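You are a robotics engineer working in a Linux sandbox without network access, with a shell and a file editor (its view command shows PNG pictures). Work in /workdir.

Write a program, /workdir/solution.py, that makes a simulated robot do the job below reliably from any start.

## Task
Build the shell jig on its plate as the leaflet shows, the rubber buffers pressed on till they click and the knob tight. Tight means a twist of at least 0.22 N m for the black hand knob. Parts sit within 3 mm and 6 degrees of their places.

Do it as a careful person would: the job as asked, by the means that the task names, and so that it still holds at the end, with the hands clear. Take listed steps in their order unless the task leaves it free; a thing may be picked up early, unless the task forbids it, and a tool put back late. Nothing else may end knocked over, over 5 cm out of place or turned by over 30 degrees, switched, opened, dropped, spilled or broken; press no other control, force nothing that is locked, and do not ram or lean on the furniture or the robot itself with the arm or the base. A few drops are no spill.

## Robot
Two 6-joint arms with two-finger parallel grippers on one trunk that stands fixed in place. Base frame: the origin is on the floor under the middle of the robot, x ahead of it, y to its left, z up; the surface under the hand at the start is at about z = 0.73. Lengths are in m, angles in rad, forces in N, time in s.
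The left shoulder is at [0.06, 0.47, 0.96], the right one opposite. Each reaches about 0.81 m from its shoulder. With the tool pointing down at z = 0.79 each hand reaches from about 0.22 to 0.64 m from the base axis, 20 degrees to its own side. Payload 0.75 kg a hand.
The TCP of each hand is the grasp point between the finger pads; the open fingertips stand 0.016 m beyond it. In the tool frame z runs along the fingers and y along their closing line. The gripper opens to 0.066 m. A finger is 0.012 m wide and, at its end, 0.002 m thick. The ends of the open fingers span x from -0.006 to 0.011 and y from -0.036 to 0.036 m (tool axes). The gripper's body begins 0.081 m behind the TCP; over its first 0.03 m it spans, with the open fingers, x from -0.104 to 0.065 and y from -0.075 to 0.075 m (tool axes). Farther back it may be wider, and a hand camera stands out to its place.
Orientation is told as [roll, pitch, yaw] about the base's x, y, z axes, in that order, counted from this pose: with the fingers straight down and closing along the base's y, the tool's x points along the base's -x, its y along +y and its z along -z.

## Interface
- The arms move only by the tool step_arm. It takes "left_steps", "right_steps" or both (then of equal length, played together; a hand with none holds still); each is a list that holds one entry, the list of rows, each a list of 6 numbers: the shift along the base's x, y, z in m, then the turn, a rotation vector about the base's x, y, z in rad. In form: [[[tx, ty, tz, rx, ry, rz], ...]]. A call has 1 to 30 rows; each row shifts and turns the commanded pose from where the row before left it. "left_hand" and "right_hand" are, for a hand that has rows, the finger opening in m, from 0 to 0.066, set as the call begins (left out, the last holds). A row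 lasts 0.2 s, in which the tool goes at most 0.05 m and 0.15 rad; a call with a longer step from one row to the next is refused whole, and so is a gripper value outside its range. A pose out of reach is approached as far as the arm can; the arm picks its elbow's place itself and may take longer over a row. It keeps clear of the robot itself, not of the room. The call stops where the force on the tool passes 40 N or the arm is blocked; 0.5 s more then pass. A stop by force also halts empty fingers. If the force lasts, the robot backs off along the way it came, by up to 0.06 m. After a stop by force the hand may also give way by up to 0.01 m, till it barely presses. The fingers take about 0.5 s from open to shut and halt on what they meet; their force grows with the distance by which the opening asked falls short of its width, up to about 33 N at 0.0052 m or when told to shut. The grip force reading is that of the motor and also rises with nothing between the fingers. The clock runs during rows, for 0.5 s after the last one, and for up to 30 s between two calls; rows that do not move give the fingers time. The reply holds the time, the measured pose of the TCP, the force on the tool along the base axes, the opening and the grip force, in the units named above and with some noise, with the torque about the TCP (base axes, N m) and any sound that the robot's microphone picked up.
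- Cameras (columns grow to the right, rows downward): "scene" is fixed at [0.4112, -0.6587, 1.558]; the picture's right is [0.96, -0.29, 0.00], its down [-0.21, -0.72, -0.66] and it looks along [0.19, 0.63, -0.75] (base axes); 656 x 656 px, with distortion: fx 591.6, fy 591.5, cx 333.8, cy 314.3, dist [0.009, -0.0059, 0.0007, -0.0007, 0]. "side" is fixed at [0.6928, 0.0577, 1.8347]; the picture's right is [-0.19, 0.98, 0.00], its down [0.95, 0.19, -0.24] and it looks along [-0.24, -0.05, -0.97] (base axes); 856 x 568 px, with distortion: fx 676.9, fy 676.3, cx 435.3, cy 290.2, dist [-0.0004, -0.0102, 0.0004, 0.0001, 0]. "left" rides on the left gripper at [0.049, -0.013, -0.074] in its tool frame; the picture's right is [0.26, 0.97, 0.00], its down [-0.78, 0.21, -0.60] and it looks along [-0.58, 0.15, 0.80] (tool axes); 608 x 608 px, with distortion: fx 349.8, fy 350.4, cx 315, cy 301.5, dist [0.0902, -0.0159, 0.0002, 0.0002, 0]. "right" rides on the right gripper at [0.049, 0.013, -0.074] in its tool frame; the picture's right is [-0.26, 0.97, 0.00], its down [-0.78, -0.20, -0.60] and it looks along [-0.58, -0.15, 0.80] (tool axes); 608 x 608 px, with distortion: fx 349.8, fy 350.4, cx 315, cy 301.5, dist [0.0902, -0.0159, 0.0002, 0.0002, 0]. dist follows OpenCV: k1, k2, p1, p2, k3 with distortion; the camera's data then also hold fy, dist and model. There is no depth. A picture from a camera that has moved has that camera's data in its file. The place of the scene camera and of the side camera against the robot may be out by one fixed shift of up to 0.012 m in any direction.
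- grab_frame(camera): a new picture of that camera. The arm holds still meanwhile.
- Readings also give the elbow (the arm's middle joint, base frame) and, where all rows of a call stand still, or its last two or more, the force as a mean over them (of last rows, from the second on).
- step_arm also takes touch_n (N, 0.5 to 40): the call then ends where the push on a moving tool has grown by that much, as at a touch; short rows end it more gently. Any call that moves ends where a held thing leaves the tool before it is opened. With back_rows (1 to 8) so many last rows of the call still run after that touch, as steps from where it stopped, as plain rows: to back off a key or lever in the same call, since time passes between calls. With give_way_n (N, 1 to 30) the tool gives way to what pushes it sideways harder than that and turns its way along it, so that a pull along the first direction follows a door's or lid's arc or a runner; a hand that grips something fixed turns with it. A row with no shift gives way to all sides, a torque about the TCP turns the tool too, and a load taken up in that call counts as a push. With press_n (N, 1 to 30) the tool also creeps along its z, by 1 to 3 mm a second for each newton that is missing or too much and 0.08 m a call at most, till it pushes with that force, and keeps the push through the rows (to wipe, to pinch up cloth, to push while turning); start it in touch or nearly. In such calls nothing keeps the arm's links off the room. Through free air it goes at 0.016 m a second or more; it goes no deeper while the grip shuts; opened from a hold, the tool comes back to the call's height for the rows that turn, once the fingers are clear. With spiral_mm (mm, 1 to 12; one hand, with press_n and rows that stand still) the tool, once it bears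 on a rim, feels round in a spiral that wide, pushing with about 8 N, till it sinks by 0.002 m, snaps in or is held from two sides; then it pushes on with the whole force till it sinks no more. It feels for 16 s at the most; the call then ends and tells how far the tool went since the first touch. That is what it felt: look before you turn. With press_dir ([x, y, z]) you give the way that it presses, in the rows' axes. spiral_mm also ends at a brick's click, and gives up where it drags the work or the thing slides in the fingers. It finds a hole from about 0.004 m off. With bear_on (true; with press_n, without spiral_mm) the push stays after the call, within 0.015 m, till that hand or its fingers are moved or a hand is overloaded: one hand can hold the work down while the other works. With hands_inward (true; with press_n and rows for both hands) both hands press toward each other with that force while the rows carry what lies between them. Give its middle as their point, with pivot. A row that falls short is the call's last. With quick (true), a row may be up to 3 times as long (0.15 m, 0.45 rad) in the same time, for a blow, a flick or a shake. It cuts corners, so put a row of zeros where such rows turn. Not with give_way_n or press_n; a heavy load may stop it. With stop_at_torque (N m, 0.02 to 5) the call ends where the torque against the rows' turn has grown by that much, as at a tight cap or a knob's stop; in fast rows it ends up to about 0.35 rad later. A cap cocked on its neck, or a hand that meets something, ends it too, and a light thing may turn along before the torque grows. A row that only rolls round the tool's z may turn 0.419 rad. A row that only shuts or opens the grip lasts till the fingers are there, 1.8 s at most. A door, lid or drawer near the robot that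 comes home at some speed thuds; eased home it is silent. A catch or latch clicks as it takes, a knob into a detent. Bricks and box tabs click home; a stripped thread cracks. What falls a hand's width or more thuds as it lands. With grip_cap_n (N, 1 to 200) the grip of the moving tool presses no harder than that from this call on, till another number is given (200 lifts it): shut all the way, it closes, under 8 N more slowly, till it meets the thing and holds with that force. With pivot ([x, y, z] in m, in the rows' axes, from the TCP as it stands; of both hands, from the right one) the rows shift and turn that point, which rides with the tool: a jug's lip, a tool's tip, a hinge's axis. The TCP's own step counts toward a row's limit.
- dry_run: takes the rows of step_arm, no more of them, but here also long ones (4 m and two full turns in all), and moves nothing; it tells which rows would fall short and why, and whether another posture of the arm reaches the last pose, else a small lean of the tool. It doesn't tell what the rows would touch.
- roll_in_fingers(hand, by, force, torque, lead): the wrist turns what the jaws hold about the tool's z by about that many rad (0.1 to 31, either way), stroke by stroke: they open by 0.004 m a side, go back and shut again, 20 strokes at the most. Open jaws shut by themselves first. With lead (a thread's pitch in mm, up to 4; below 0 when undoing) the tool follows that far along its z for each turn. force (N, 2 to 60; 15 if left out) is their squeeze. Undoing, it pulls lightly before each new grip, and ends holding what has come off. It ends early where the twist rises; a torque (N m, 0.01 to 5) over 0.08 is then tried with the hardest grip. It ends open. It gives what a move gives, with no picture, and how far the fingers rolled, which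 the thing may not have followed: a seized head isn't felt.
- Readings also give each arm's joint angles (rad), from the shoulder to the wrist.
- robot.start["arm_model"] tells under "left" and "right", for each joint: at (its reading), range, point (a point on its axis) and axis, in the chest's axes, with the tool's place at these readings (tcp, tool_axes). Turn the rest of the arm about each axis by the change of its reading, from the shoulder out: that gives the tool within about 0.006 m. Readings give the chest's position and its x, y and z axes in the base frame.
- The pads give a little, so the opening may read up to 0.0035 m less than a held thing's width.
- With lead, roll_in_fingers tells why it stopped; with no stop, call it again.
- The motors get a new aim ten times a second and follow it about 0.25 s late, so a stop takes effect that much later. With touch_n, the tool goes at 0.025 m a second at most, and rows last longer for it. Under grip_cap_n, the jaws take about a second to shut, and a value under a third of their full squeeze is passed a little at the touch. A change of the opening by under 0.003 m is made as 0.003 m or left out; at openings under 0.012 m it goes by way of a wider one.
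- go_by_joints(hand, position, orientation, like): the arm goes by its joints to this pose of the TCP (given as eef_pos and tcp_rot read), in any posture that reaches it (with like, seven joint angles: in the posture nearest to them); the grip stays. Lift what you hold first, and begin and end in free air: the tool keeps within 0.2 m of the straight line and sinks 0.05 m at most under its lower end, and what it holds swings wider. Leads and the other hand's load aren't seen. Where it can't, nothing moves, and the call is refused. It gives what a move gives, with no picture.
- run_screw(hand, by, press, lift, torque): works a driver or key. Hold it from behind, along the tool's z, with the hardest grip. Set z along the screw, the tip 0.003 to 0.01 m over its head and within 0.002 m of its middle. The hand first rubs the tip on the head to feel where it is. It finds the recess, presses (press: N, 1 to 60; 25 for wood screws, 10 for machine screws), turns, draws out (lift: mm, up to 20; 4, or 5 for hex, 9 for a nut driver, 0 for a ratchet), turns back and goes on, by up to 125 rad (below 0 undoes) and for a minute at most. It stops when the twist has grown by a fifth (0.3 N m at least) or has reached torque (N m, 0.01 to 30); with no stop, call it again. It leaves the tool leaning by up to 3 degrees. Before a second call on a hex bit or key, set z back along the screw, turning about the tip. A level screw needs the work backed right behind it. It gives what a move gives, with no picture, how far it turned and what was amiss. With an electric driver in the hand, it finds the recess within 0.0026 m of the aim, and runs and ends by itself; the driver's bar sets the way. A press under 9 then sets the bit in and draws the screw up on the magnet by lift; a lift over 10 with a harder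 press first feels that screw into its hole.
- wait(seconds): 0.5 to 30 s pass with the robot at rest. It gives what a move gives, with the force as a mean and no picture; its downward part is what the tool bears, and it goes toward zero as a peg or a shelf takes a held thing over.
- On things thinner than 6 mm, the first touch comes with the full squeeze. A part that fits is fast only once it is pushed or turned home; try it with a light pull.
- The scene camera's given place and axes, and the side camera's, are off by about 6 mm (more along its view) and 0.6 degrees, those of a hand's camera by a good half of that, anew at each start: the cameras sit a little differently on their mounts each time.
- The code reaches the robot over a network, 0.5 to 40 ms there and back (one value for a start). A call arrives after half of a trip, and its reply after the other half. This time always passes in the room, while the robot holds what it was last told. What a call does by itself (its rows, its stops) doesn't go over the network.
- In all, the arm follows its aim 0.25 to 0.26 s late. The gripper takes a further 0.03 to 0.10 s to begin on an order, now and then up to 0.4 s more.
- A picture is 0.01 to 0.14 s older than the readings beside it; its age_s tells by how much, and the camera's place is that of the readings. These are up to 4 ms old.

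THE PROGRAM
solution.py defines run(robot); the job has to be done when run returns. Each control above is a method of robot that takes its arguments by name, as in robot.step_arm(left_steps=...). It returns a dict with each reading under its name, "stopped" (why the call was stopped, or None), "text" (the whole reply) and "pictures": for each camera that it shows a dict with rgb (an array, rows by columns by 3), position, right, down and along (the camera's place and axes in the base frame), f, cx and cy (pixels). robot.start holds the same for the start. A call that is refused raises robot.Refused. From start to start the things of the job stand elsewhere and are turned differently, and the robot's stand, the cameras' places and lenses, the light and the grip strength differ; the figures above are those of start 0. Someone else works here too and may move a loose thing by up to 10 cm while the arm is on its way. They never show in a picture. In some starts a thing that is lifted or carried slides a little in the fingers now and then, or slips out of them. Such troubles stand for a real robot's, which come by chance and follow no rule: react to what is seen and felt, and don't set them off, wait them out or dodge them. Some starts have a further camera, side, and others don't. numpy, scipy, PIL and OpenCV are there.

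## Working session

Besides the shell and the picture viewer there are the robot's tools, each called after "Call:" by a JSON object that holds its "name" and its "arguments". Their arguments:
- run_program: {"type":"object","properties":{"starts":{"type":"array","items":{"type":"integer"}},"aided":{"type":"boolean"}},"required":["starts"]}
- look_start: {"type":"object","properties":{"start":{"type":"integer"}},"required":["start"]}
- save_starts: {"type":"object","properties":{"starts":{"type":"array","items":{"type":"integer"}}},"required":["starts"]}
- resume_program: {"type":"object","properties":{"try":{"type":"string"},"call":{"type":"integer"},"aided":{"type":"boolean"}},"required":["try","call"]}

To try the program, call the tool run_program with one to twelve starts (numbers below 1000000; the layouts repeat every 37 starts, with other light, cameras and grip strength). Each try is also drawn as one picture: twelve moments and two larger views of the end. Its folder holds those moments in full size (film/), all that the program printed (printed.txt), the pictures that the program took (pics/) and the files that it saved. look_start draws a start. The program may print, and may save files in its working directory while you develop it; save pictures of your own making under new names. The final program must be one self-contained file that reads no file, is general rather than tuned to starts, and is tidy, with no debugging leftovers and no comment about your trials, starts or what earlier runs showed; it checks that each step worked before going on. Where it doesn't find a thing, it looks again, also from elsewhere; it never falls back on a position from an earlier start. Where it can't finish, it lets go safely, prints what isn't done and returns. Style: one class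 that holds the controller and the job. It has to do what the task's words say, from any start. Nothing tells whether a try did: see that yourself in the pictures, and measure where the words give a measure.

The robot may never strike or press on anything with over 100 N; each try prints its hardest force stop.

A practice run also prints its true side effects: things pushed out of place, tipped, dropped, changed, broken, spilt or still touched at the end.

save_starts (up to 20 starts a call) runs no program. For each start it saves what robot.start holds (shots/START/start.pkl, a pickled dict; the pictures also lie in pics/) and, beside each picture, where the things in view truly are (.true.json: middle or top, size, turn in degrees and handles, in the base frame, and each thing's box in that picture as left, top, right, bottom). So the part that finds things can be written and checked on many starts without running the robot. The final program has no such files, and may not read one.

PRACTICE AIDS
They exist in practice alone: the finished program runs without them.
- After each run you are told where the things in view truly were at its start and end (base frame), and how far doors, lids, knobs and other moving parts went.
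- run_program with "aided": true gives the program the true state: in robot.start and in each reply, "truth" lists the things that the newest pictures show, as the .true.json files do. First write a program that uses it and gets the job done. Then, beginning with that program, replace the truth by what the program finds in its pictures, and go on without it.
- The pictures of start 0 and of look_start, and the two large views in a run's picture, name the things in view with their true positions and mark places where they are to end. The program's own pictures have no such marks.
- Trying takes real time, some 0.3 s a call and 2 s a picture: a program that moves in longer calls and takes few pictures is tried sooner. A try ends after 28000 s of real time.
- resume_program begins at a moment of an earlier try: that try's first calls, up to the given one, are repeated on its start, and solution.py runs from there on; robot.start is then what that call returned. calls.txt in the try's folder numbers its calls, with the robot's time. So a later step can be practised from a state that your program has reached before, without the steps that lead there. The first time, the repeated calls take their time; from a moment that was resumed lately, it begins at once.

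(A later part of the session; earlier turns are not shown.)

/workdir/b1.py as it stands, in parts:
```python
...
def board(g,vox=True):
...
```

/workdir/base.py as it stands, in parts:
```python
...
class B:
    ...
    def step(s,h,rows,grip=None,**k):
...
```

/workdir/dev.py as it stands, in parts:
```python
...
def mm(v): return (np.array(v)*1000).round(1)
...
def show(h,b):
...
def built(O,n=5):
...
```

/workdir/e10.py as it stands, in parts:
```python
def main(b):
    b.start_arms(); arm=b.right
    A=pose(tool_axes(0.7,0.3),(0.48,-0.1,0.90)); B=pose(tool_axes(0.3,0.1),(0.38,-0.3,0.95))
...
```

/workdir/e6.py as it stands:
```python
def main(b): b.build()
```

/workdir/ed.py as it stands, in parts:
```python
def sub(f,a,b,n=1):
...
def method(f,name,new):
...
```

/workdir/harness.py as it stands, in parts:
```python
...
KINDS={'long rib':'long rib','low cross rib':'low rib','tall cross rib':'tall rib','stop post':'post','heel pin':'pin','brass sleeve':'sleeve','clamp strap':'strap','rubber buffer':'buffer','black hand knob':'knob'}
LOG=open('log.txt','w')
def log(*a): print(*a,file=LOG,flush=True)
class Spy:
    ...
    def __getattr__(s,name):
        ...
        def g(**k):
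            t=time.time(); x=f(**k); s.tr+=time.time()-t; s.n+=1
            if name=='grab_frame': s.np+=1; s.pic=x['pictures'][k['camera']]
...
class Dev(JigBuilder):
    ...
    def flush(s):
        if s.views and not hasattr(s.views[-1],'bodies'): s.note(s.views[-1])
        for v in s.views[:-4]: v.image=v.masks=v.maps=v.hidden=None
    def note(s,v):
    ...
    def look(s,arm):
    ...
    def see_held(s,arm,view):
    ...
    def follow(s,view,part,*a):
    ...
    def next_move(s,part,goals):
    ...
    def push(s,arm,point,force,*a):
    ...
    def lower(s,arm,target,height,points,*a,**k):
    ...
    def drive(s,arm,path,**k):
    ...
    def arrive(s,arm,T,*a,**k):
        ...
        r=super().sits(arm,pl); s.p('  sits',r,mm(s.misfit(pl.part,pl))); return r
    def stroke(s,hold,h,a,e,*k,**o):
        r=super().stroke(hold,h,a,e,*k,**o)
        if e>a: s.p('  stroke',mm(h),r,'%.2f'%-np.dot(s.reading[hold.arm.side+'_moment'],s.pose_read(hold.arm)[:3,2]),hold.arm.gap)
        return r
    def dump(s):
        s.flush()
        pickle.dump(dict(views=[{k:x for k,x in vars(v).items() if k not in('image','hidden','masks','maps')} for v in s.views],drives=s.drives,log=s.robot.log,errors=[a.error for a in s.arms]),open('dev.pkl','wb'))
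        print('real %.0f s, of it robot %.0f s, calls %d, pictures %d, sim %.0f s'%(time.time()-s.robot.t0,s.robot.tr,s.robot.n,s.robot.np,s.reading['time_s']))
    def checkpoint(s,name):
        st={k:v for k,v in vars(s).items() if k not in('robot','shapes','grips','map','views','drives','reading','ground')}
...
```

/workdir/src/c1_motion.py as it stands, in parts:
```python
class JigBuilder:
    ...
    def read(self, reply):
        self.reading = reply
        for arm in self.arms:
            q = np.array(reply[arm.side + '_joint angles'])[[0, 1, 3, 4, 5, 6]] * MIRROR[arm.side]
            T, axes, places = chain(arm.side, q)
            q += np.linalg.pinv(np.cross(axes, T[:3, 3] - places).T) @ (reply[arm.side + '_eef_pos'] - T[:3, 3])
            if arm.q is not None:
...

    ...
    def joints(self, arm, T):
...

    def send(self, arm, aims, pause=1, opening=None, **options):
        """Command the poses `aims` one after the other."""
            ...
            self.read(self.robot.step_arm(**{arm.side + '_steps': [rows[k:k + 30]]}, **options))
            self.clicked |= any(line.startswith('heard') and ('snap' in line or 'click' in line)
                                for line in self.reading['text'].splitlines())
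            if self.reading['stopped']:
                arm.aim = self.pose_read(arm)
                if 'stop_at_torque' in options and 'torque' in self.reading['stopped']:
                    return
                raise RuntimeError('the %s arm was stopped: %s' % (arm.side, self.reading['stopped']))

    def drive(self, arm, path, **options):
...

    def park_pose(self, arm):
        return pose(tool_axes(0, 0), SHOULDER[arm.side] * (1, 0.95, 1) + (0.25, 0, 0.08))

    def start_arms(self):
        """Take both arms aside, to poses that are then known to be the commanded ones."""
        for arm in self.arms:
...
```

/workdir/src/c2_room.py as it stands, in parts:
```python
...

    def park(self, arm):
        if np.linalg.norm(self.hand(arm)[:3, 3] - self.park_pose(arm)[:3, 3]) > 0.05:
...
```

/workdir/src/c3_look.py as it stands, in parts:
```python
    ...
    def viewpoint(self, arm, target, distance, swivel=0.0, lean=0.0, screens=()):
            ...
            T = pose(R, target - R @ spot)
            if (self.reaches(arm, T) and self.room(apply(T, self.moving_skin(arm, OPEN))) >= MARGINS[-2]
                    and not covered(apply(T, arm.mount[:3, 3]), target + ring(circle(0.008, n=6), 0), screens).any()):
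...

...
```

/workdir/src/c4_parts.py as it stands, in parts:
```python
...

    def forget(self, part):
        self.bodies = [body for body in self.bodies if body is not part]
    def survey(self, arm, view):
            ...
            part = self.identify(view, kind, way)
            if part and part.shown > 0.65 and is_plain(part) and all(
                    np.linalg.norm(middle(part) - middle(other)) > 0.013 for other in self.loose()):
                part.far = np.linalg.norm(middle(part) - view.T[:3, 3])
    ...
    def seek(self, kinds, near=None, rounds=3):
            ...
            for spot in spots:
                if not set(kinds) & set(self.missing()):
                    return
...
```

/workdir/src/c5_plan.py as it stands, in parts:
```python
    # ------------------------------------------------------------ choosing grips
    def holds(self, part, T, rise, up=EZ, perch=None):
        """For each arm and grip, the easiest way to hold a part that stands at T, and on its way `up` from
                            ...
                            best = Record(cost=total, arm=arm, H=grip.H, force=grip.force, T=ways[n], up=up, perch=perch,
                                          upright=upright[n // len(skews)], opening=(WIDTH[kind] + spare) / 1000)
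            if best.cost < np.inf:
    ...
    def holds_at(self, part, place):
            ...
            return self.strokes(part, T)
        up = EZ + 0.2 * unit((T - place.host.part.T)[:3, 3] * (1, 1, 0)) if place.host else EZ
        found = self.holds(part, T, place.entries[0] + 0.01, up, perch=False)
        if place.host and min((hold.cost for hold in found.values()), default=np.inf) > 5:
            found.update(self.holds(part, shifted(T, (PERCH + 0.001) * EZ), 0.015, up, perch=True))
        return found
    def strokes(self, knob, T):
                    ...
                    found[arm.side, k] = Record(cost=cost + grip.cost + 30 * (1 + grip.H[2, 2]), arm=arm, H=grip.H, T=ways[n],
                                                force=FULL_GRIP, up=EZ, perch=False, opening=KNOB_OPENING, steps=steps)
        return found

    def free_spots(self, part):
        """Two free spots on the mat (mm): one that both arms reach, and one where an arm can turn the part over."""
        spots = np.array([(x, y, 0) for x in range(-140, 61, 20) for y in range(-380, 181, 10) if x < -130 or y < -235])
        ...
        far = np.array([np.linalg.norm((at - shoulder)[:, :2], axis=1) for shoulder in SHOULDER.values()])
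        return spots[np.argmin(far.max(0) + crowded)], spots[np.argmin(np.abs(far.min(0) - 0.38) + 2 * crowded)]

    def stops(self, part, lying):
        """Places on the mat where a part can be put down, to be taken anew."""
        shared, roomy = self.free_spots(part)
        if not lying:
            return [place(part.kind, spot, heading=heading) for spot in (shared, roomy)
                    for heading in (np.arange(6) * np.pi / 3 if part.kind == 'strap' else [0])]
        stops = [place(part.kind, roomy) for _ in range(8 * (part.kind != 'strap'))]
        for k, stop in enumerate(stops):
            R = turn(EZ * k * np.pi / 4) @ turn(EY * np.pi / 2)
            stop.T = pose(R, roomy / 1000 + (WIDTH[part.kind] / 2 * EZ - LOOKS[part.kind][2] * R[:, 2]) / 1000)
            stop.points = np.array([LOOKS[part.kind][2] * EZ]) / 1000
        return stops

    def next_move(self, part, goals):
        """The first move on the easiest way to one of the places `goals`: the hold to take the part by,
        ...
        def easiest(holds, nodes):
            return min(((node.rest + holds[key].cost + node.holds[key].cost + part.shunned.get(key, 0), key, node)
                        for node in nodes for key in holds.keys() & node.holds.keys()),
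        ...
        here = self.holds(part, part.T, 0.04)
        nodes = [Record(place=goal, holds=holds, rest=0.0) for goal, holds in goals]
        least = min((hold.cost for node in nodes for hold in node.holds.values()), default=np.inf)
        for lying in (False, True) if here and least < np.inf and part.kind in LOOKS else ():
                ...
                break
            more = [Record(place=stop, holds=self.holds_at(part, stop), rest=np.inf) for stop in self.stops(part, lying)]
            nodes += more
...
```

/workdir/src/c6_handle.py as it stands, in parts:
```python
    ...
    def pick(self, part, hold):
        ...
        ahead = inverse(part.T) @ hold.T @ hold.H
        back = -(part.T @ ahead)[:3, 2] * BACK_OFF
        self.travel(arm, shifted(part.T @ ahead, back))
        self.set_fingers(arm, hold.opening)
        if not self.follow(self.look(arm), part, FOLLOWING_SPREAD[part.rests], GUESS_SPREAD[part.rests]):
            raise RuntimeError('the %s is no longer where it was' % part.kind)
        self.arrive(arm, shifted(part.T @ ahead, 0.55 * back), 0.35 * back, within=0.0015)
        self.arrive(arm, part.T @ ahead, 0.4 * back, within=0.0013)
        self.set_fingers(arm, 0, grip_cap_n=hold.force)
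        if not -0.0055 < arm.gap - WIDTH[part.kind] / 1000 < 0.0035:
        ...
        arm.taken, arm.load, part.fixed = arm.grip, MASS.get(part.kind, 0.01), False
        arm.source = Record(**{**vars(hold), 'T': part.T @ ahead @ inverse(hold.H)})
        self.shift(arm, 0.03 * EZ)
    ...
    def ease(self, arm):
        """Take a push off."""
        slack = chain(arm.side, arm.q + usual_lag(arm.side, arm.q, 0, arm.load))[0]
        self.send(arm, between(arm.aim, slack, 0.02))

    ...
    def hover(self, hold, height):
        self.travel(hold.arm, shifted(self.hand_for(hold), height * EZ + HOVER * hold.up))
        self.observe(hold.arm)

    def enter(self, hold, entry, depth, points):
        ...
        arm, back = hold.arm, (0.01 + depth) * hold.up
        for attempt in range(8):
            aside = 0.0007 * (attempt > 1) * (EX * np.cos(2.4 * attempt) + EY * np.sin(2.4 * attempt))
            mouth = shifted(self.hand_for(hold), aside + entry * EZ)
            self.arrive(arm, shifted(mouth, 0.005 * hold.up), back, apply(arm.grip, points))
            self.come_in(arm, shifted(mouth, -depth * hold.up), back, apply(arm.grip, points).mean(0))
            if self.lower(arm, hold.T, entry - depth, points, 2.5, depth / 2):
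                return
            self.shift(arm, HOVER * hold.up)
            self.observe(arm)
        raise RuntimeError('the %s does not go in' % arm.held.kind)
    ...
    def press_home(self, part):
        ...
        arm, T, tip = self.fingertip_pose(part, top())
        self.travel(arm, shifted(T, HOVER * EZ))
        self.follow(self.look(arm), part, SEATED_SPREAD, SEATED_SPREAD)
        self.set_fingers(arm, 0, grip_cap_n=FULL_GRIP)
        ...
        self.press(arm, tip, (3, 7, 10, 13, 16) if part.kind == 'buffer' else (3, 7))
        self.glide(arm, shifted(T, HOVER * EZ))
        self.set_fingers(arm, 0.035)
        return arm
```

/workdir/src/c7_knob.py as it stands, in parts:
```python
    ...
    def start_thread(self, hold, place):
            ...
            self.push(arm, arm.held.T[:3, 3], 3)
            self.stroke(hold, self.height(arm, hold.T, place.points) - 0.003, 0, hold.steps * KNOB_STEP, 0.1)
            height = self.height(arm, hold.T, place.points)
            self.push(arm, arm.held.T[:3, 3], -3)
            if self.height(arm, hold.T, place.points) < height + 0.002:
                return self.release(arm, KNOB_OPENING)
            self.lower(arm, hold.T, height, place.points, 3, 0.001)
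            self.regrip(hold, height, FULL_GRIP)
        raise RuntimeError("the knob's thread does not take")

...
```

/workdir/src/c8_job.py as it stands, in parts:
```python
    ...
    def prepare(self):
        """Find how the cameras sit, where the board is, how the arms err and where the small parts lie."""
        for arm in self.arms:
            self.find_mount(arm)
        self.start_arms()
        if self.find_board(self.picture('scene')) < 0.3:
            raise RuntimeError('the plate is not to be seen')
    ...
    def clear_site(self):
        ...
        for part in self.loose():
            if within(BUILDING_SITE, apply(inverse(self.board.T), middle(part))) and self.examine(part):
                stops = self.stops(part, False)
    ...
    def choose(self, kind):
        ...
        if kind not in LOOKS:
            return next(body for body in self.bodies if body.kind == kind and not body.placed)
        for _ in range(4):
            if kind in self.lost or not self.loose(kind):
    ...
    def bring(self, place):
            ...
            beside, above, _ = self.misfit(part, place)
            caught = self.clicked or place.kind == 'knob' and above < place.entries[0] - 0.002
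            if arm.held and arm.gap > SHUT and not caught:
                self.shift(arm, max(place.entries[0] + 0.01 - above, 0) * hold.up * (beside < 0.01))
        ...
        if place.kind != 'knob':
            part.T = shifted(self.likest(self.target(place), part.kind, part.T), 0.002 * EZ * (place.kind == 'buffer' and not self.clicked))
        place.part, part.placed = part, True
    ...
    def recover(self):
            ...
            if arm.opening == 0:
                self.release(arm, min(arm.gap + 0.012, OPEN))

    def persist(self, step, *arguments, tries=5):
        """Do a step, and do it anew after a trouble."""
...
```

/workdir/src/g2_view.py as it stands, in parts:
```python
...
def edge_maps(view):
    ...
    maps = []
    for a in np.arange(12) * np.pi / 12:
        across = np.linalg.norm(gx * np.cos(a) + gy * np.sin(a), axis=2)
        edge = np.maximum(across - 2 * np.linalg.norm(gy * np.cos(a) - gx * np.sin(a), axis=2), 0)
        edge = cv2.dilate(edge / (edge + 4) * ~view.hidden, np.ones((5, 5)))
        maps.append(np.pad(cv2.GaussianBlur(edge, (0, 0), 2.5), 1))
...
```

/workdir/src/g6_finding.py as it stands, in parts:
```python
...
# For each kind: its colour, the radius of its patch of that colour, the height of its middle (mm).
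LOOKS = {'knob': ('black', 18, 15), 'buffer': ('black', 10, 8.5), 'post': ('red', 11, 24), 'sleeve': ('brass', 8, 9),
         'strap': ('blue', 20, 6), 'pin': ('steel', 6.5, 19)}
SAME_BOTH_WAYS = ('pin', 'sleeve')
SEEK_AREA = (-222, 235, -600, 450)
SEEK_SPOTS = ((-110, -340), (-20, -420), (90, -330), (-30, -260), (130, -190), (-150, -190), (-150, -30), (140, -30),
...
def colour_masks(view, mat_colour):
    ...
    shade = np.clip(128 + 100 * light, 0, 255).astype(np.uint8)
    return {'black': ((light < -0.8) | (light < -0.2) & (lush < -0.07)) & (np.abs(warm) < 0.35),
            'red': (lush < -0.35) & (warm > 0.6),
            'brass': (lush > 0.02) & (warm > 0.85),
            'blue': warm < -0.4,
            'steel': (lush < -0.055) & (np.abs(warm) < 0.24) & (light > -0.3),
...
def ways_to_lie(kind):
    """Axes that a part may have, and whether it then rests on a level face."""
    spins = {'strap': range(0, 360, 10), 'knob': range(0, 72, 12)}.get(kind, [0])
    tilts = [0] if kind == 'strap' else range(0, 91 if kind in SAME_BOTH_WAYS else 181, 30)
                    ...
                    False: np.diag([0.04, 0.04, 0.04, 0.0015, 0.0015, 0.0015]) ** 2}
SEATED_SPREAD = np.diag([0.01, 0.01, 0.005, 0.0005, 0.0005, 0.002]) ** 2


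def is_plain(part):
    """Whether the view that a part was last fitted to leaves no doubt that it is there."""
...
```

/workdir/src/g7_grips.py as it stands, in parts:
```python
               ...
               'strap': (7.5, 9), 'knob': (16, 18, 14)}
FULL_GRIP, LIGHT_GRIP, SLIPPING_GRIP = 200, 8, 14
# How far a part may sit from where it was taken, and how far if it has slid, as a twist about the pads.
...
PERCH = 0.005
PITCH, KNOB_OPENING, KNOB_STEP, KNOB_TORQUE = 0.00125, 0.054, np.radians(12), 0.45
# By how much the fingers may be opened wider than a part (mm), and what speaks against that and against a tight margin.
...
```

View /workdir/runs/026_start154/film/11_2027s.png

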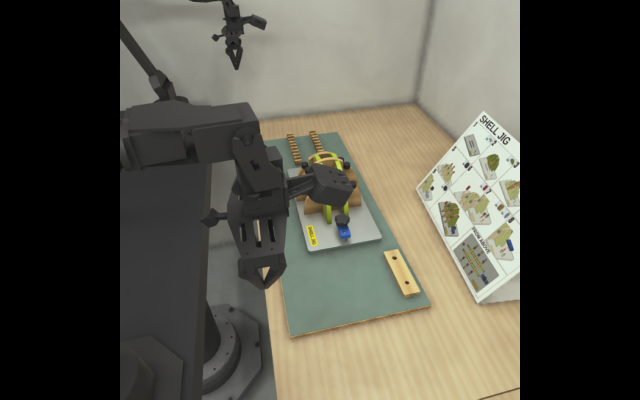

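```bash
cd /workdir && cp -r src src_026 && cat > p1.py <<'EOF'
from ed import *
# A: aim resync
sub('c1','''        self.reading = reply
        for arm in self.arms:
            q = np''','''        self.reading = reply
        self.clicked |= any(line.startswith('heard') and ('snap' in line or 'click' in line)
                            for line in reply.get('text', '').splitlines())
        for arm in self.arms:
            q = np''')
sub('c1','''            self.clicked |= any(line.startswith('heard') and ('snap' in line or 'click' in line)
                                for line in self.reading['text'].splitlines())
            if self.reading['stopped']:
                arm.aim = self.pose_read(arm)
                if 'stop_at_torque' in options and 'torque' in self.reading['stopped']:
                    return
                raise RuntimeError('the %s arm was stopped: %s' % (arm.side, self.reading['stopped']))
''','''            stopped = self.reading['stopped']
            if stopped:
                self.settle(arm)
                raise RuntimeError('the %s arm was stopped: %s' % (arm.side, stopped))
''')
sub('c1','''    def send(self, arm''','''    def slack(self, arm):
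        """The aim with which an arm stays where it is and pushes on nothing."""
        return chain(arm.side, arm.q + usual_lag(arm.side, arm.q, 0, arm.load))[0]

    def command(self, arm, T):
        """Send an arm by its joints to a pose, which is then known to be its aim."""
        arm.aim = T
        angles = Rotation.from_matrix(T[:3, :3] @ tool_axes(0, 0).T).as_euler('xyz')
        like = np.insert(joints_for(arm.side, T) * MIRROR[arm.side], 2, 0)
        self.read(self.robot.go_by_joints(hand=arm.side, position=T[:3, 3].tolist(), orientation=angles.tolist(),
                                          like=like.tolist()))

    def settle(self, arm):
        """Make an arm's aim known again after a stop."""
        with suppress(self.robot.Refused):
            self.command(arm, self.slack(arm))

    def send(self, arm''')
method('c1','park_pose','''
    def park_pose(self, arm):
        outward = 0.45 * np.sign(SHOULDER[arm.side][1])
        return pose(tool_axes(outward, 0), SHOULDER[arm.side] + turn(EZ * outward) @ (0.25, 0, 0.08))
''')
method('c1','start_arms','')
sub('c8','''        self.start_arms()
''','''        for arm in self.arms:
            self.command(arm, self.park_pose(arm))
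''')
sub('c6','''        slack = chain(arm.side, arm.q + usual_lag(arm.side, arm.q, 0, arm.load))[0]
        self.send(arm, between(arm.aim, slack, 0.02))''','''        self.send(arm, between(arm.aim, self.slack(arm), 0.02))''')
sub('c8','''                self.release(arm, min(arm.gap + 0.012, OPEN))
''','''                self.release(arm, min(arm.gap + 0.012, OPEN))
            self.settle(arm)
''')
# B: knob
method('c7','stroke','''
    def stroke(self, hold, start, end, step=0.14):
        """Lead the hand clockwise round the stud from one angle to another, as it holds the knob on its way down.
        Tells the twist with which the knob then resists."""
        arm = hold.arm
        hands = (shifted(hold.T, max(hold.height - PITCH * angle / (2 * np.pi), -0.0005) * EZ)
                 @ pose(turn(-EZ * angle)) @ hold.H
                 for angle in np.linspace(start, end, 2 + int(abs(end - start) / step))[1:])
        self.drive(arm, [self.joints(arm, hand) for hand in hands])
        return -np.dot(self.reading[arm.side + '_moment'], self.pose_read(arm)[:3, 2])
''')
method('c7','regrip','''
    def regrip(self, hold, force):
        """Let go of the knob, go back to where the strokes begin, and take it again."""
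        arm, half = hold.arm, hold.angle / 2
        angle = half - wrap(half + turn_between(self.hand(arm)[:3, :3], (hold.T @ hold.H)[:3, :3])[2])
        if arm.opening == 0:
            self.ease(arm)
            self.set_fingers(arm, KNOB_OPENING)
            self.stroke(hold, angle, 0)
        self.set_fingers(arm, 0, grip_cap_n=force)
        if abs(arm.gap - WIDTH['knob'] / 1000) > 0.005:
            raise RuntimeError('the fingers did not close on the knob')
''')
sub('c7','''            self.stroke(hold, self.height(arm, hold.T, place.points) - 0.003, 0, hold.steps * KNOB_STEP, 0.1)
            height = self.height(arm, hold.T, place.points)
            self.push(arm, arm.held.T[:3, 3], -3)
            if self.height(arm, hold.T, place.points) < height + 0.002:
                return self.release(arm, KNOB_OPENING)
            self.lower(arm, hold.T, height, place.points, 3, 0.001)
            self.regrip(hold, height, FULL_GRIP)
''','''            hold.height = self.height(arm, hold.T, place.points) - 0.003
            self.stroke(hold, 0, hold.angle, 0.1)
            hold.height = self.height(arm, hold.T, place.points)
            self.push(arm, arm.held.T[:3, 3], -3)
            if self.height(arm, hold.T, place.points) < hold.height + 0.002:
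                return self.release(arm, KNOB_OPENING)
            self.lower(arm, hold.T, hold.height, place.points, 3, 0.001)
            self.regrip(hold, FULL_GRIP)
''')
method('c7','tighten','''
    def wind(self, hold, force, angle, step, twist):
        """Take the knob anew and turn it by an angle, step by step. True as soon as it resists with the twist."""
        self.regrip(hold, force)
        for start in np.arange(0, angle - step / 2, step):
            if self.stroke(hold, start, start + step) > twist:
                return True
        hold.height -= PITCH * angle / (2 * np.pi)
        return False

    def tighten(self, place):
        """Run the knob down in a grip that slips before the thread is strained, then draw it tight slowly.
        Tells which arm has done so."""
        knob = place.part
        hold = min(self.strokes(knob, self.target(place)).values(), key=lambda hold: hold.cost, default=None)
        if hold is None:
            raise RuntimeError('no hand can turn the knob')
        arm, hold.height = hold.arm, self.misfit(knob, place)[1]
        hand = shifted(hold.T @ hold.H, hold.height * EZ)
        self.approach(arm, hand, -BACK_OFF * hand[:3, 2], KNOB_OPENING)
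        self.look(arm)
        self.arrive(arm, hand, -0.015 * hand[:3, 2], within=0.0013)
        for _ in range(50):
            if (self.wind(hold, SLIPPING_GRIP, hold.angle, 3 * KNOB_STEP, SEATED_TWIST)
                    and self.wind(hold, FULL_GRIP, 0.6, 0.025, TIGHT_TWIST)):
                self.release(arm, KNOB_OPENING)
                knob.T = shifted(knob.T, -self.misfit(knob, place)[1] * EZ)
                return arm
        raise RuntimeError('the knob does not get tight')
''')
sub('c5',"opening=KNOB_OPENING, steps=steps)","opening=KNOB_OPENING,\n                                                angle=steps * KNOB_STEP)")
sub('g7',"PITCH, KNOB_OPENING, KNOB_STEP, KNOB_TORQUE = 0.00125, 0.054, np.radians(12), 0.45","PITCH, KNOB_OPENING, KNOB_STEP = 0.00125, 0.054, np.radians(12)\n# The twists (N m) that tell a knob that is down and one that is tight, with room for the wrist's friction.\nSEATED_TWIST, TIGHT_TWIST = 0.21, 0.43")
sub('g7',"200, 8, 14","200, 8, 18")
# C: approach
sub('c2','''    def park(self, arm):''','''    def leeway(self, arm, T, opening):
        """The margin that a hand keeps at T, with its fingers as they are and at an opening."""
        return min(self.room(apply(T, self.moving_skin(arm, gap))) for gap in (arm.gap, opening))

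    def approach(self, arm, T, back, opening):
        """Travel to a pose at least `back` from T where the fingers have room, and set them. Tells how far back that is."""
        self.chart()
        back = max((back + unit(back) * more for more in (0, 0.01, 0.02, 0.03, 0.045)),
                   key=lambda back: self.reaches(arm, shifted(T, back)) * min(8, 2 + self.leeway(arm, shifted(T, back), opening)))
        self.travel(arm, shifted(T, back))
        self.set_fingers(arm, opening)
        return back

    def park(self, arm):''')
sub('c2',"min(8, 2 + self.leeway","min(10, 2 + self.leeway")
sub('c3',"self.room(apply(T, self.moving_skin(arm, OPEN))) >= MARGINS[-2]","self.leeway(arm, T, OPEN) >= MARGINS[-2]")
sub('c6','''        back = -(part.T @ ahead)[:3, 2] * BACK_OFF
        self.travel(arm, shifted(part.T @ ahead, back))
        self.set_fingers(arm, hold.opening)
''','''        away = -(part.T @ ahead)[:3, 2]
        back = self.approach(arm, part.T @ ahead, BACK_OFF * away, hold.opening)
''')
sub('c6','''        self.arrive(arm, shifted(part.T @ ahead, 0.55 * back), 0.35 * back, within=0.0015)
        self.arrive(arm, part.T @ ahead, 0.4 * back, within=0.0013)
''','''        self.arrive(arm, shifted(part.T @ ahead, back - 0.016 * away), 0.012 * away, within=0.0015)
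        self.arrive(arm, part.T @ ahead, 0.014 * away, within=0.0013)
''')
sub('c6','''        self.travel(arm, shifted(T, HOVER * EZ))
        self.follow(self.look(arm), part, SEATED_SPREAD, SEATED_SPREAD)''','''        back = self.approach(arm, T, HOVER * EZ, 0.035)
        self.follow(self.look(arm), part, SEATED_SPREAD, SEATED_SPREAD)''')
sub('c6','''        self.glide(arm, shifted(T, HOVER * EZ))
        self.set_fingers(arm, 0.035)''','''        self.glide(arm, shifted(T, back))
        self.set_fingers(arm, 0.035)''')
# E
sub('c8',"shifted(self.likest(self.target(place), part.kind, part.T), 0.002","shifted(self.target(place), 0.002")
EOF
python p1.py && grep -n "likest\|\.steps" src/*.py
```

```text
src/c8_job.py:56:    def likest(self, T, kind, other):
src/c8_job.py:63:        T = self.likest(part.T, part.kind, target)
```

```bash
cd /workdir && cat > p2.py <<'EOF'
from ed import *
# D
method('c6','observe','''
    def observe(self, hold):
        """Find where the hand truly is, how the part sits in it, and how the rib stands that it is to go on."""
        view = self.look(hold.arm)
        if self.see_held(hold.arm, view) < 0.35:
            raise RuntimeError('the %s is not to be seen in the hand' % hold.arm.held.kind)
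        if hold.host:
            peg = hold.upright[:3, 3]
            fit = align(view, [hold.host], self.bodies, peg, HOST_SPREAD, 3)
            if fit.score > 0.38:
                hold.host.T = fit.motion @ hold.host.T
                hold.T, hold.upright = (shifted(T, apply(fit.motion, peg) - peg) for T in (hold.T, hold.upright))

    def has_slid(self, arm):
        """Whether a small part has slid so far that the pads may lose it."""
        moved = twist_between(arm.grip @ arm.source.H @ pose(p=PAD), pose(p=PAD))
        return arm.held.kind in LOOKS and np.linalg.norm(moved * (0.02, 0.02, 0.02, 1, 1, 1)) > 0.0055

    def is_caught(self, arm):
        """Whether a held buffer has taken hold of its peg, which swells it."""
        return arm.held.kind == 'buffer' and (self.clicked or arm.gap > arm.source.gap + 0.0012)
''')
sub('c6',"self.observe(hold.arm)","self.observe(hold)")
sub('c6',"self.observe(arm)","self.observe(hold)",2)
sub('c6','''        for attempt in range(8):
            aside = 0.0007 * (attempt > 1) * (EX * np.cos(2.4 * attempt) + EY * np.sin(2.4 * attempt))
''','''        for attempt, wide in enumerate((0, 0, 0.0011, 0.0011, 0.0011, 0.002, 0.002, 0.002)):
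            if self.has_slid(arm):
                raise RuntimeError('the %s has slid in the fingers' % arm.held.kind)
            aside = wide * (EX * np.cos(2.1 * attempt + (attempt > 4)) + EY * np.sin(2.1 * attempt + (attempt > 4)))
''')
sub('c6',"points, 2.5, depth / 2):","points, 2.5, depth / 2) or self.is_caught(arm):")
sub('c6',"'T': part.T @ ahead @ inverse(hold.H)})","'T': part.T @ ahead @ inverse(hold.H), 'gap': arm.gap})")
sub('c8','''            caught = self.clicked or place.kind == 'knob' and above < place.entries[0] - 0.002
            if arm.held and arm.gap > SHUT and not caught:''','''            threaded = place.kind == 'knob' and above < place.entries[0] - 0.002
            if arm.held and arm.gap > SHUT and not threaded and not self.is_caught(arm):''')
sub('g6',"SEATED_SPREAD = np.diag([0.01, 0.01, 0.005, 0.0005, 0.0005, 0.002]) ** 2","""SEATED_SPREAD = np.diag([0.01, 0.01, 0.005, 0.0005, 0.0005, 0.002]) ** 2
# The play of a cross rib in the jig, and that of a rib that has fallen back into the rack.
HOST_SPREAD = np.diag([0.006, 0.006, 0.008, 0.0007, 0.0007, 0.0007]) ** 2
RACKED_SPREAD = np.diag([0.04, 0.05, 0.02, 0.018, 0.002, 0.004]) ** 2""")
sub('c5',"def holds(self, part, T, rise, up=EZ, perch=None):","def holds(self, part, T, rise, up=EZ, perch=None, host=None):")
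sub('c5',"upright=upright[n // len(skews)], opening","host=host, upright=upright[n // len(skews)], opening")
sub('c5','''        up = EZ + 0.2 * unit((T - place.host.part.T)[:3, 3] * (1, 1, 0)) if place.host else EZ
        found = self.holds(part, T, place.entries[0] + 0.01, up, perch=False)
        if place.host and min((hold.cost for hold in found.values()), default=np.inf) > 5:
            found.update(self.holds(part, shifted(T, (PERCH + 0.001) * EZ), 0.015, up, perch=True))''','''        host = place.host and place.host.part
        up = EZ + 0.2 * unit((T - host.T)[:3, 3] * (1, 1, 0)) if host else EZ
        found = self.holds(part, T, place.entries[0] + 0.01, up, False, host)
        if host and min((hold.cost for hold in found.values()), default=np.inf) > 5:
            found.update(self.holds(part, shifted(T, (PERCH + 0.001) * EZ), 0.015, up, True, host))''')
sub('c5',"perch=False, opening=KNOB_OPENING,","perch=False, host=None, opening=KNOB_OPENING,")
# F
sub('c5',"node.rest + holds[key].cost + node.holds[key].cost +","node.rest + holds[key].cost + node.weight * node.holds[key].cost +")
sub('c5',"holds=holds, rest=0.0)","holds=holds, rest=0.0, weight=2)")
sub('c5',"least = min((hold.cost for","least = 2 * min((hold.cost for")
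sub('c5',"holds=self.holds_at(part, stop), rest=np.inf)","holds=self.holds_at(part, stop), rest=np.inf, weight=1)")
# G, J
sub('c5','"""Two free spots on the mat (mm): one that both arms reach, and one where an arm can turn the part over."""','"""Free spots on the mat (mm): one that both arms reach, and for each arm one where it can turn the part over."""')
sub('c5',"return spots[np.argmin(far.max(0) + crowded)], spots[np.argmin(np.abs(far.min(0) - 0.38) + 2 * crowded)]","return spots[np.argmin([far.max(0) + crowded, *np.abs(far - 0.38) + 2 * crowded], axis=1)]")
method('c5','stops','''
    def stops(self, part, lying):
        """Places on the mat where a part can be put down, to be taken anew."""
        spots = self.free_spots(part)
        if not lying:
            return [place(part.kind, spot, heading=heading) for spot in spots
                    for heading in (np.arange(6) * np.pi / 3 if part.kind == 'strap' else [0])]
        stops, centre = [], LOOKS[part.kind][2] * EZ
        for spot, k in product(spots[1:], range(8 * (part.kind != 'strap'))):
            R = turn(EZ * k * np.pi / 4) @ turn(EX * np.pi / 2)
            stops.append(place(part.kind, spot - R @ centre - 1000 * part.shape.outline[:, 1].min() * EZ, points=[centre]))
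            stops[-1].T[:3, :3] = R
        return stops
''')
sub('g6',"LOOKS = {'knob': ('black', 18, 15)","LOOKS = {'knob': ('black or brass', 18, 15)")
sub('g6','''    return {'black': ((light < -0.8) | (light < -0.2) & (lush < -0.07)) & (np.abs(warm) < 0.35),
            'red': (lush < -0.35) & (warm > 0.6),
            'brass': (lush > 0.02) & (warm > 0.85),
''','''    black = ((light < -0.8) | (light < -0.2) & (lush < -0.07)) & (np.abs(warm) < 0.35)
    brass = (lush > 0.02) & (warm > 0.85)
    return {'black': black, 'brass': brass, 'black or brass': black | brass,
            'red': (lush < -0.35) & (warm > 0.6),
''')
sub('g6',"'knob': range(0, 72, 12)","'knob': range(18, 90, 12)")
# H
sub('g6',"SEEK_AREA = (-222, 235, -600, 450)","SEEK_AREA = (-222, 220, -565, 450)")
sub('c4','''            if part and part.shown > 0.65 and is_plain(part) and all(
                    np.linalg.norm(middle(part) - middle(other)) > 0.013 for other in self.loose()):''','''            if (part and part.shown > 0.65 and is_plain(part) and self.lies_in(SEEK_AREA, part)
                    and all(np.linalg.norm(middle(part) - middle(other)) > 0.013 for other in self.loose())):''')
sub('c4','''    def forget(self, part):''','''    def lies_in(self, box, part):
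        return within(box, apply(inverse(self.board.T), middle(part)))

    def forget(self, part):''')
sub('c8',"within(BUILDING_SITE, apply(inverse(self.board.T), middle(part)))","self.lies_in(BUILDING_SITE, part)")
sub('c4',"                if not set(kinds) & set(self.missing()):","                if (slant or near is not None) and not set(kinds) & set(self.missing()):")
# I
sub('c8','''            return next(body for body in self.bodies if body.kind == kind and not body.placed)
''','''            rib = next(body for body in self.bodies if body.kind == kind and not body.placed)
            views = (self.look_at(middle(rib), 0.26, slant) for slant in range(3))
            if rib.fixed or any(view and self.follow(view, rib, FOLLOWING_SPREAD[True], RACKED_SPREAD) for view in views):
                return rib
            raise RuntimeError('the %s is not in the rack' % kind)
''')
sub('g2','''    for a in np.arange(12) * np.pi / 12:
        across = np.linalg.norm(gx * np.cos(a) + gy * np.sin(a), axis=2)
        edge = np.maximum(across - 2 * np.linalg.norm(gy * np.cos(a) - gx * np.sin(a), axis=2), 0)
''','''    for cos, sin in np.float32(circle(1, n=24)[:12]):
        across, along = np.linalg.norm(gx * cos + gy * sin, axis=2), np.linalg.norm(gy * cos - gx * sin, axis=2)
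        edge = np.maximum(across - 2 * along, 0)
''')
sub('harness.py',"for v in s.views[:-4]:","for v in s.views[:-2]:")
sub('harness.py','''    def stroke(s,hold,h,a,e,*k,**o):
        r=super().stroke(hold,h,a,e,*k,**o)
        if e>a: s.p('  stroke',mm(h),r,'%.2f'%-np.dot(s.reading[hold.arm.side+'_moment'],s.pose_read(hold.arm)[:3,2]),hold.arm.gap)
        return r
''','''    def stroke(s,hold,a,e,*k,**o):
        r=super().stroke(hold,a,e,*k,**o)
        if e>a: s.tw=getattr(s,'tw','')+' %.2f/%.1f'%(r,hold.arm.gap*1000)
        return r
    def wind(s,hold,*a):
        s.tw=''; r=super().wind(hold,*a); s.p('  wind',mm(hold.height),a[0],r,s.tw); return r
    def observe(s,hold):
        T=hold.T; super().observe(hold)
        if hold.host: s.p('  peg moved',mm(hold.T[:3,3]-T[:3,3]))
''')
sub('harness.py',"            t=time.time(); x=f(**k)","            if time.time()-s.t0>CAP: raise SystemError('time cap')\n            t=time.time(); x=f(**k)")
sub('harness.py',"LOG=open('log.txt','w')","LOG=open('log.txt','w'); CAP=4500")
sub('harness.py',"""s.reading['time_s']))
""","""s.reading['time_s']),'MB',__import__('resource').getrusage(0).ru_maxrss//1024)
""")
EOF
python p2.py && ./build.py e6.py && cat > t_stop.py <<'EOF'
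from dev import *
b=built((0.47,0.03),5)
for kind,at,R in (('knob',(-60,-300,24),turn(EX*np.pi)),('buffer',(-60,-300,17),turn(EX*np.pi)),('post',(-60,-300,10),turn(EX*np.pi/2)),('strap',(-60,-300,0),np.eye(3))):
    p=b.body(kind,b.board.T@pose(R,np.array(at)/1000)); b.bodies.append(p)
    pl=[x for x in b.places if x.kind==kind][0]
    t=time.time(); goals=[(pl,b.holds_at(p,pl))]
    print(kind,b.free_spots(p).tolist())
    for k in range(4):
        take,place_,hold=b.next_move(p,goals); print(' %.0fs'%(time.time()-t),show(take,b),'\n     ',show(hold,b),mm(apply(inverse(b.board.T),hold.T[:3,3])),'tilt',np.degrees(np.arccos(hold.T[2,2])).round(), 'low',mm(apply(hold.T,p.shape.outline)[:,2].min()))
        if place_ is pl: break
        p.T=hold.T
    b.forget(p)
print(__import__('resource').getrusage(0).ru_maxrss//1024)
EOF
python t_stop.py
```

```text
2012 lines
knob [[-140, -30, 0], [-140, 170, 0], [-100, -280, 0]]
 8s right cost 3.2 pad [ 0.   1.1 16. ] lean 48 skew -0 cam under heading -72 open 49 q [ 0.86  0.83  1.59 -0.72  1.32  2.52] 
      right cost 3.2 pad [ 0.   1.1 16. ] lean 45 skew -18 cam over heading -61 open 49 q [0.33 0.82 1.55 0.53 1.42 0.98] [ -89.4 -290.6   17.5] tilt 90.0 low 742.0
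 9s right cost 4.1 pad [ 0.   1.1 16. ] lean 56 skew -18 cam under heading -22 open 49 q [ 1.04  0.8   1.74 -0.86  1.32  2.21] 
      right cost 1.6 pad [ 0.   1.1 16. ] lean 36 skew 0 cam over heading 36 open 49 q [ 0.62  0.87  1.35 -0.01  1.55 -0.01] [-100. -280.    0.] tilt 0.0 low 742.0
 10s right cost 1.3 pad [ 0.   1.1 16. ] lean 0 skew 0 cam under heading 36 open 49 q [ 0.61  0.47  1.97  0.    0.7  -0.01] 
      right cost 3.2 pad [ 0.   1.1 16. ] lean 0 skew 0 cam under heading 144 open 54 q [ 0.7   0.8   1.16  0.    1.19 -1.81] [   0.  -158.3   44.7] tilt 0.0 low 786.7
buffer [[-140, -30, 0], [-140, 170, 0], [-100, -280, 0]]
 34s right cost 3.5 pad [0.  0.  8.5] lean 54 skew -0 cam under heading 125 open 32 q [ 0.14  0.85  1.62  0.83  1.34 -2.54] 
      right cost 2.2 pad [0.  0.  8.5] lean 36 skew 0 cam over heading 135 open 32 q [ 0.95  0.6   1.97 -0.84  0.89 -0.75] [-106. -274.   10.] tilt 90.0 low 742.0
 43s right cost 2.2 pad [ 0.  0. 10.] lean 36 skew -0 cam over heading -45 open 32 q [0.31 0.68 1.79 0.63 1.09 0.68] 
      right cost 3.5 pad [ 0.  0. 10.] lean 54 skew 0 cam under heading 95 open 32 q [ 0.81  0.78  1.8   1.79  0.67 -2.44] [-140.  -30.    0.] tilt 0.0 low 742.0
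 45s right cost 3.3 pad [ 1.4  0.  14.5] lean 20 skew 0 cam under heading 85 open 32 q [ 0.99  0.74  1.5   0.29  0.61 -0.71] 
      right cost 6.9 pad [ 1.4  0.  14.5] lean 22 skew 10 cam under heading -14 open 32 q [ 0.81  0.91  0.83 -0.22  1.07  1.09] [ 55.9 -62.3  92.8] tilt 10.0 low 833.1
post [[-140, -30, 0], [-140, 170, 0], [-100, -280, 0]]
 1s right cost 2.4 pad [ 0.  0. 28.] lean 36 skew -0 cam over heading -90 open 32 q [0.13 0.55 2.09 1.06 0.73 0.8 ] 
      right cost 3.0 pad [ 0.  0. 28.] lean 54 skew 0 cam under heading 100 open 32 q [ 0.79  0.75  1.76  1.62  0.72 -2.32] [-140.  -30.    0.] tilt 0.0 low 742.0
 2s left cost 1.1 pad [ 0.  0. 28.] lean 12 skew 0 cam under heading -60 open 32 q [-1.05  0.75  1.39  0.    0.79 -0.  ] 
      left cost 1.1 pad [ 0.  0. 28.] lean 12 skew 0 cam under heading -50 open 32 q [-0.6   0.64  1.59 -0.09  0.71  0.34] [  0.  148.2   4.7] tilt 0.0 low 746.7
strap [[-140, -30, 0], [-140, 170, 0], [-100, -280, 0]]
 0s right cost 2.0 pad [0.  0.  7.5] lean 0 skew 0 cam under heading -0 open 38 q [ 0.52  0.55  1.87 -0.    0.73  0.52] 
      right cost 1.5 pad [0.  0.  7.5] lean 0 skew 0 cam under heading 90 open 38 q [ 0.69  0.83  1.18  0.    1.14 -0.88] [   0.  -161.8   32.7] tilt 0.0 low 774.7
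234
```

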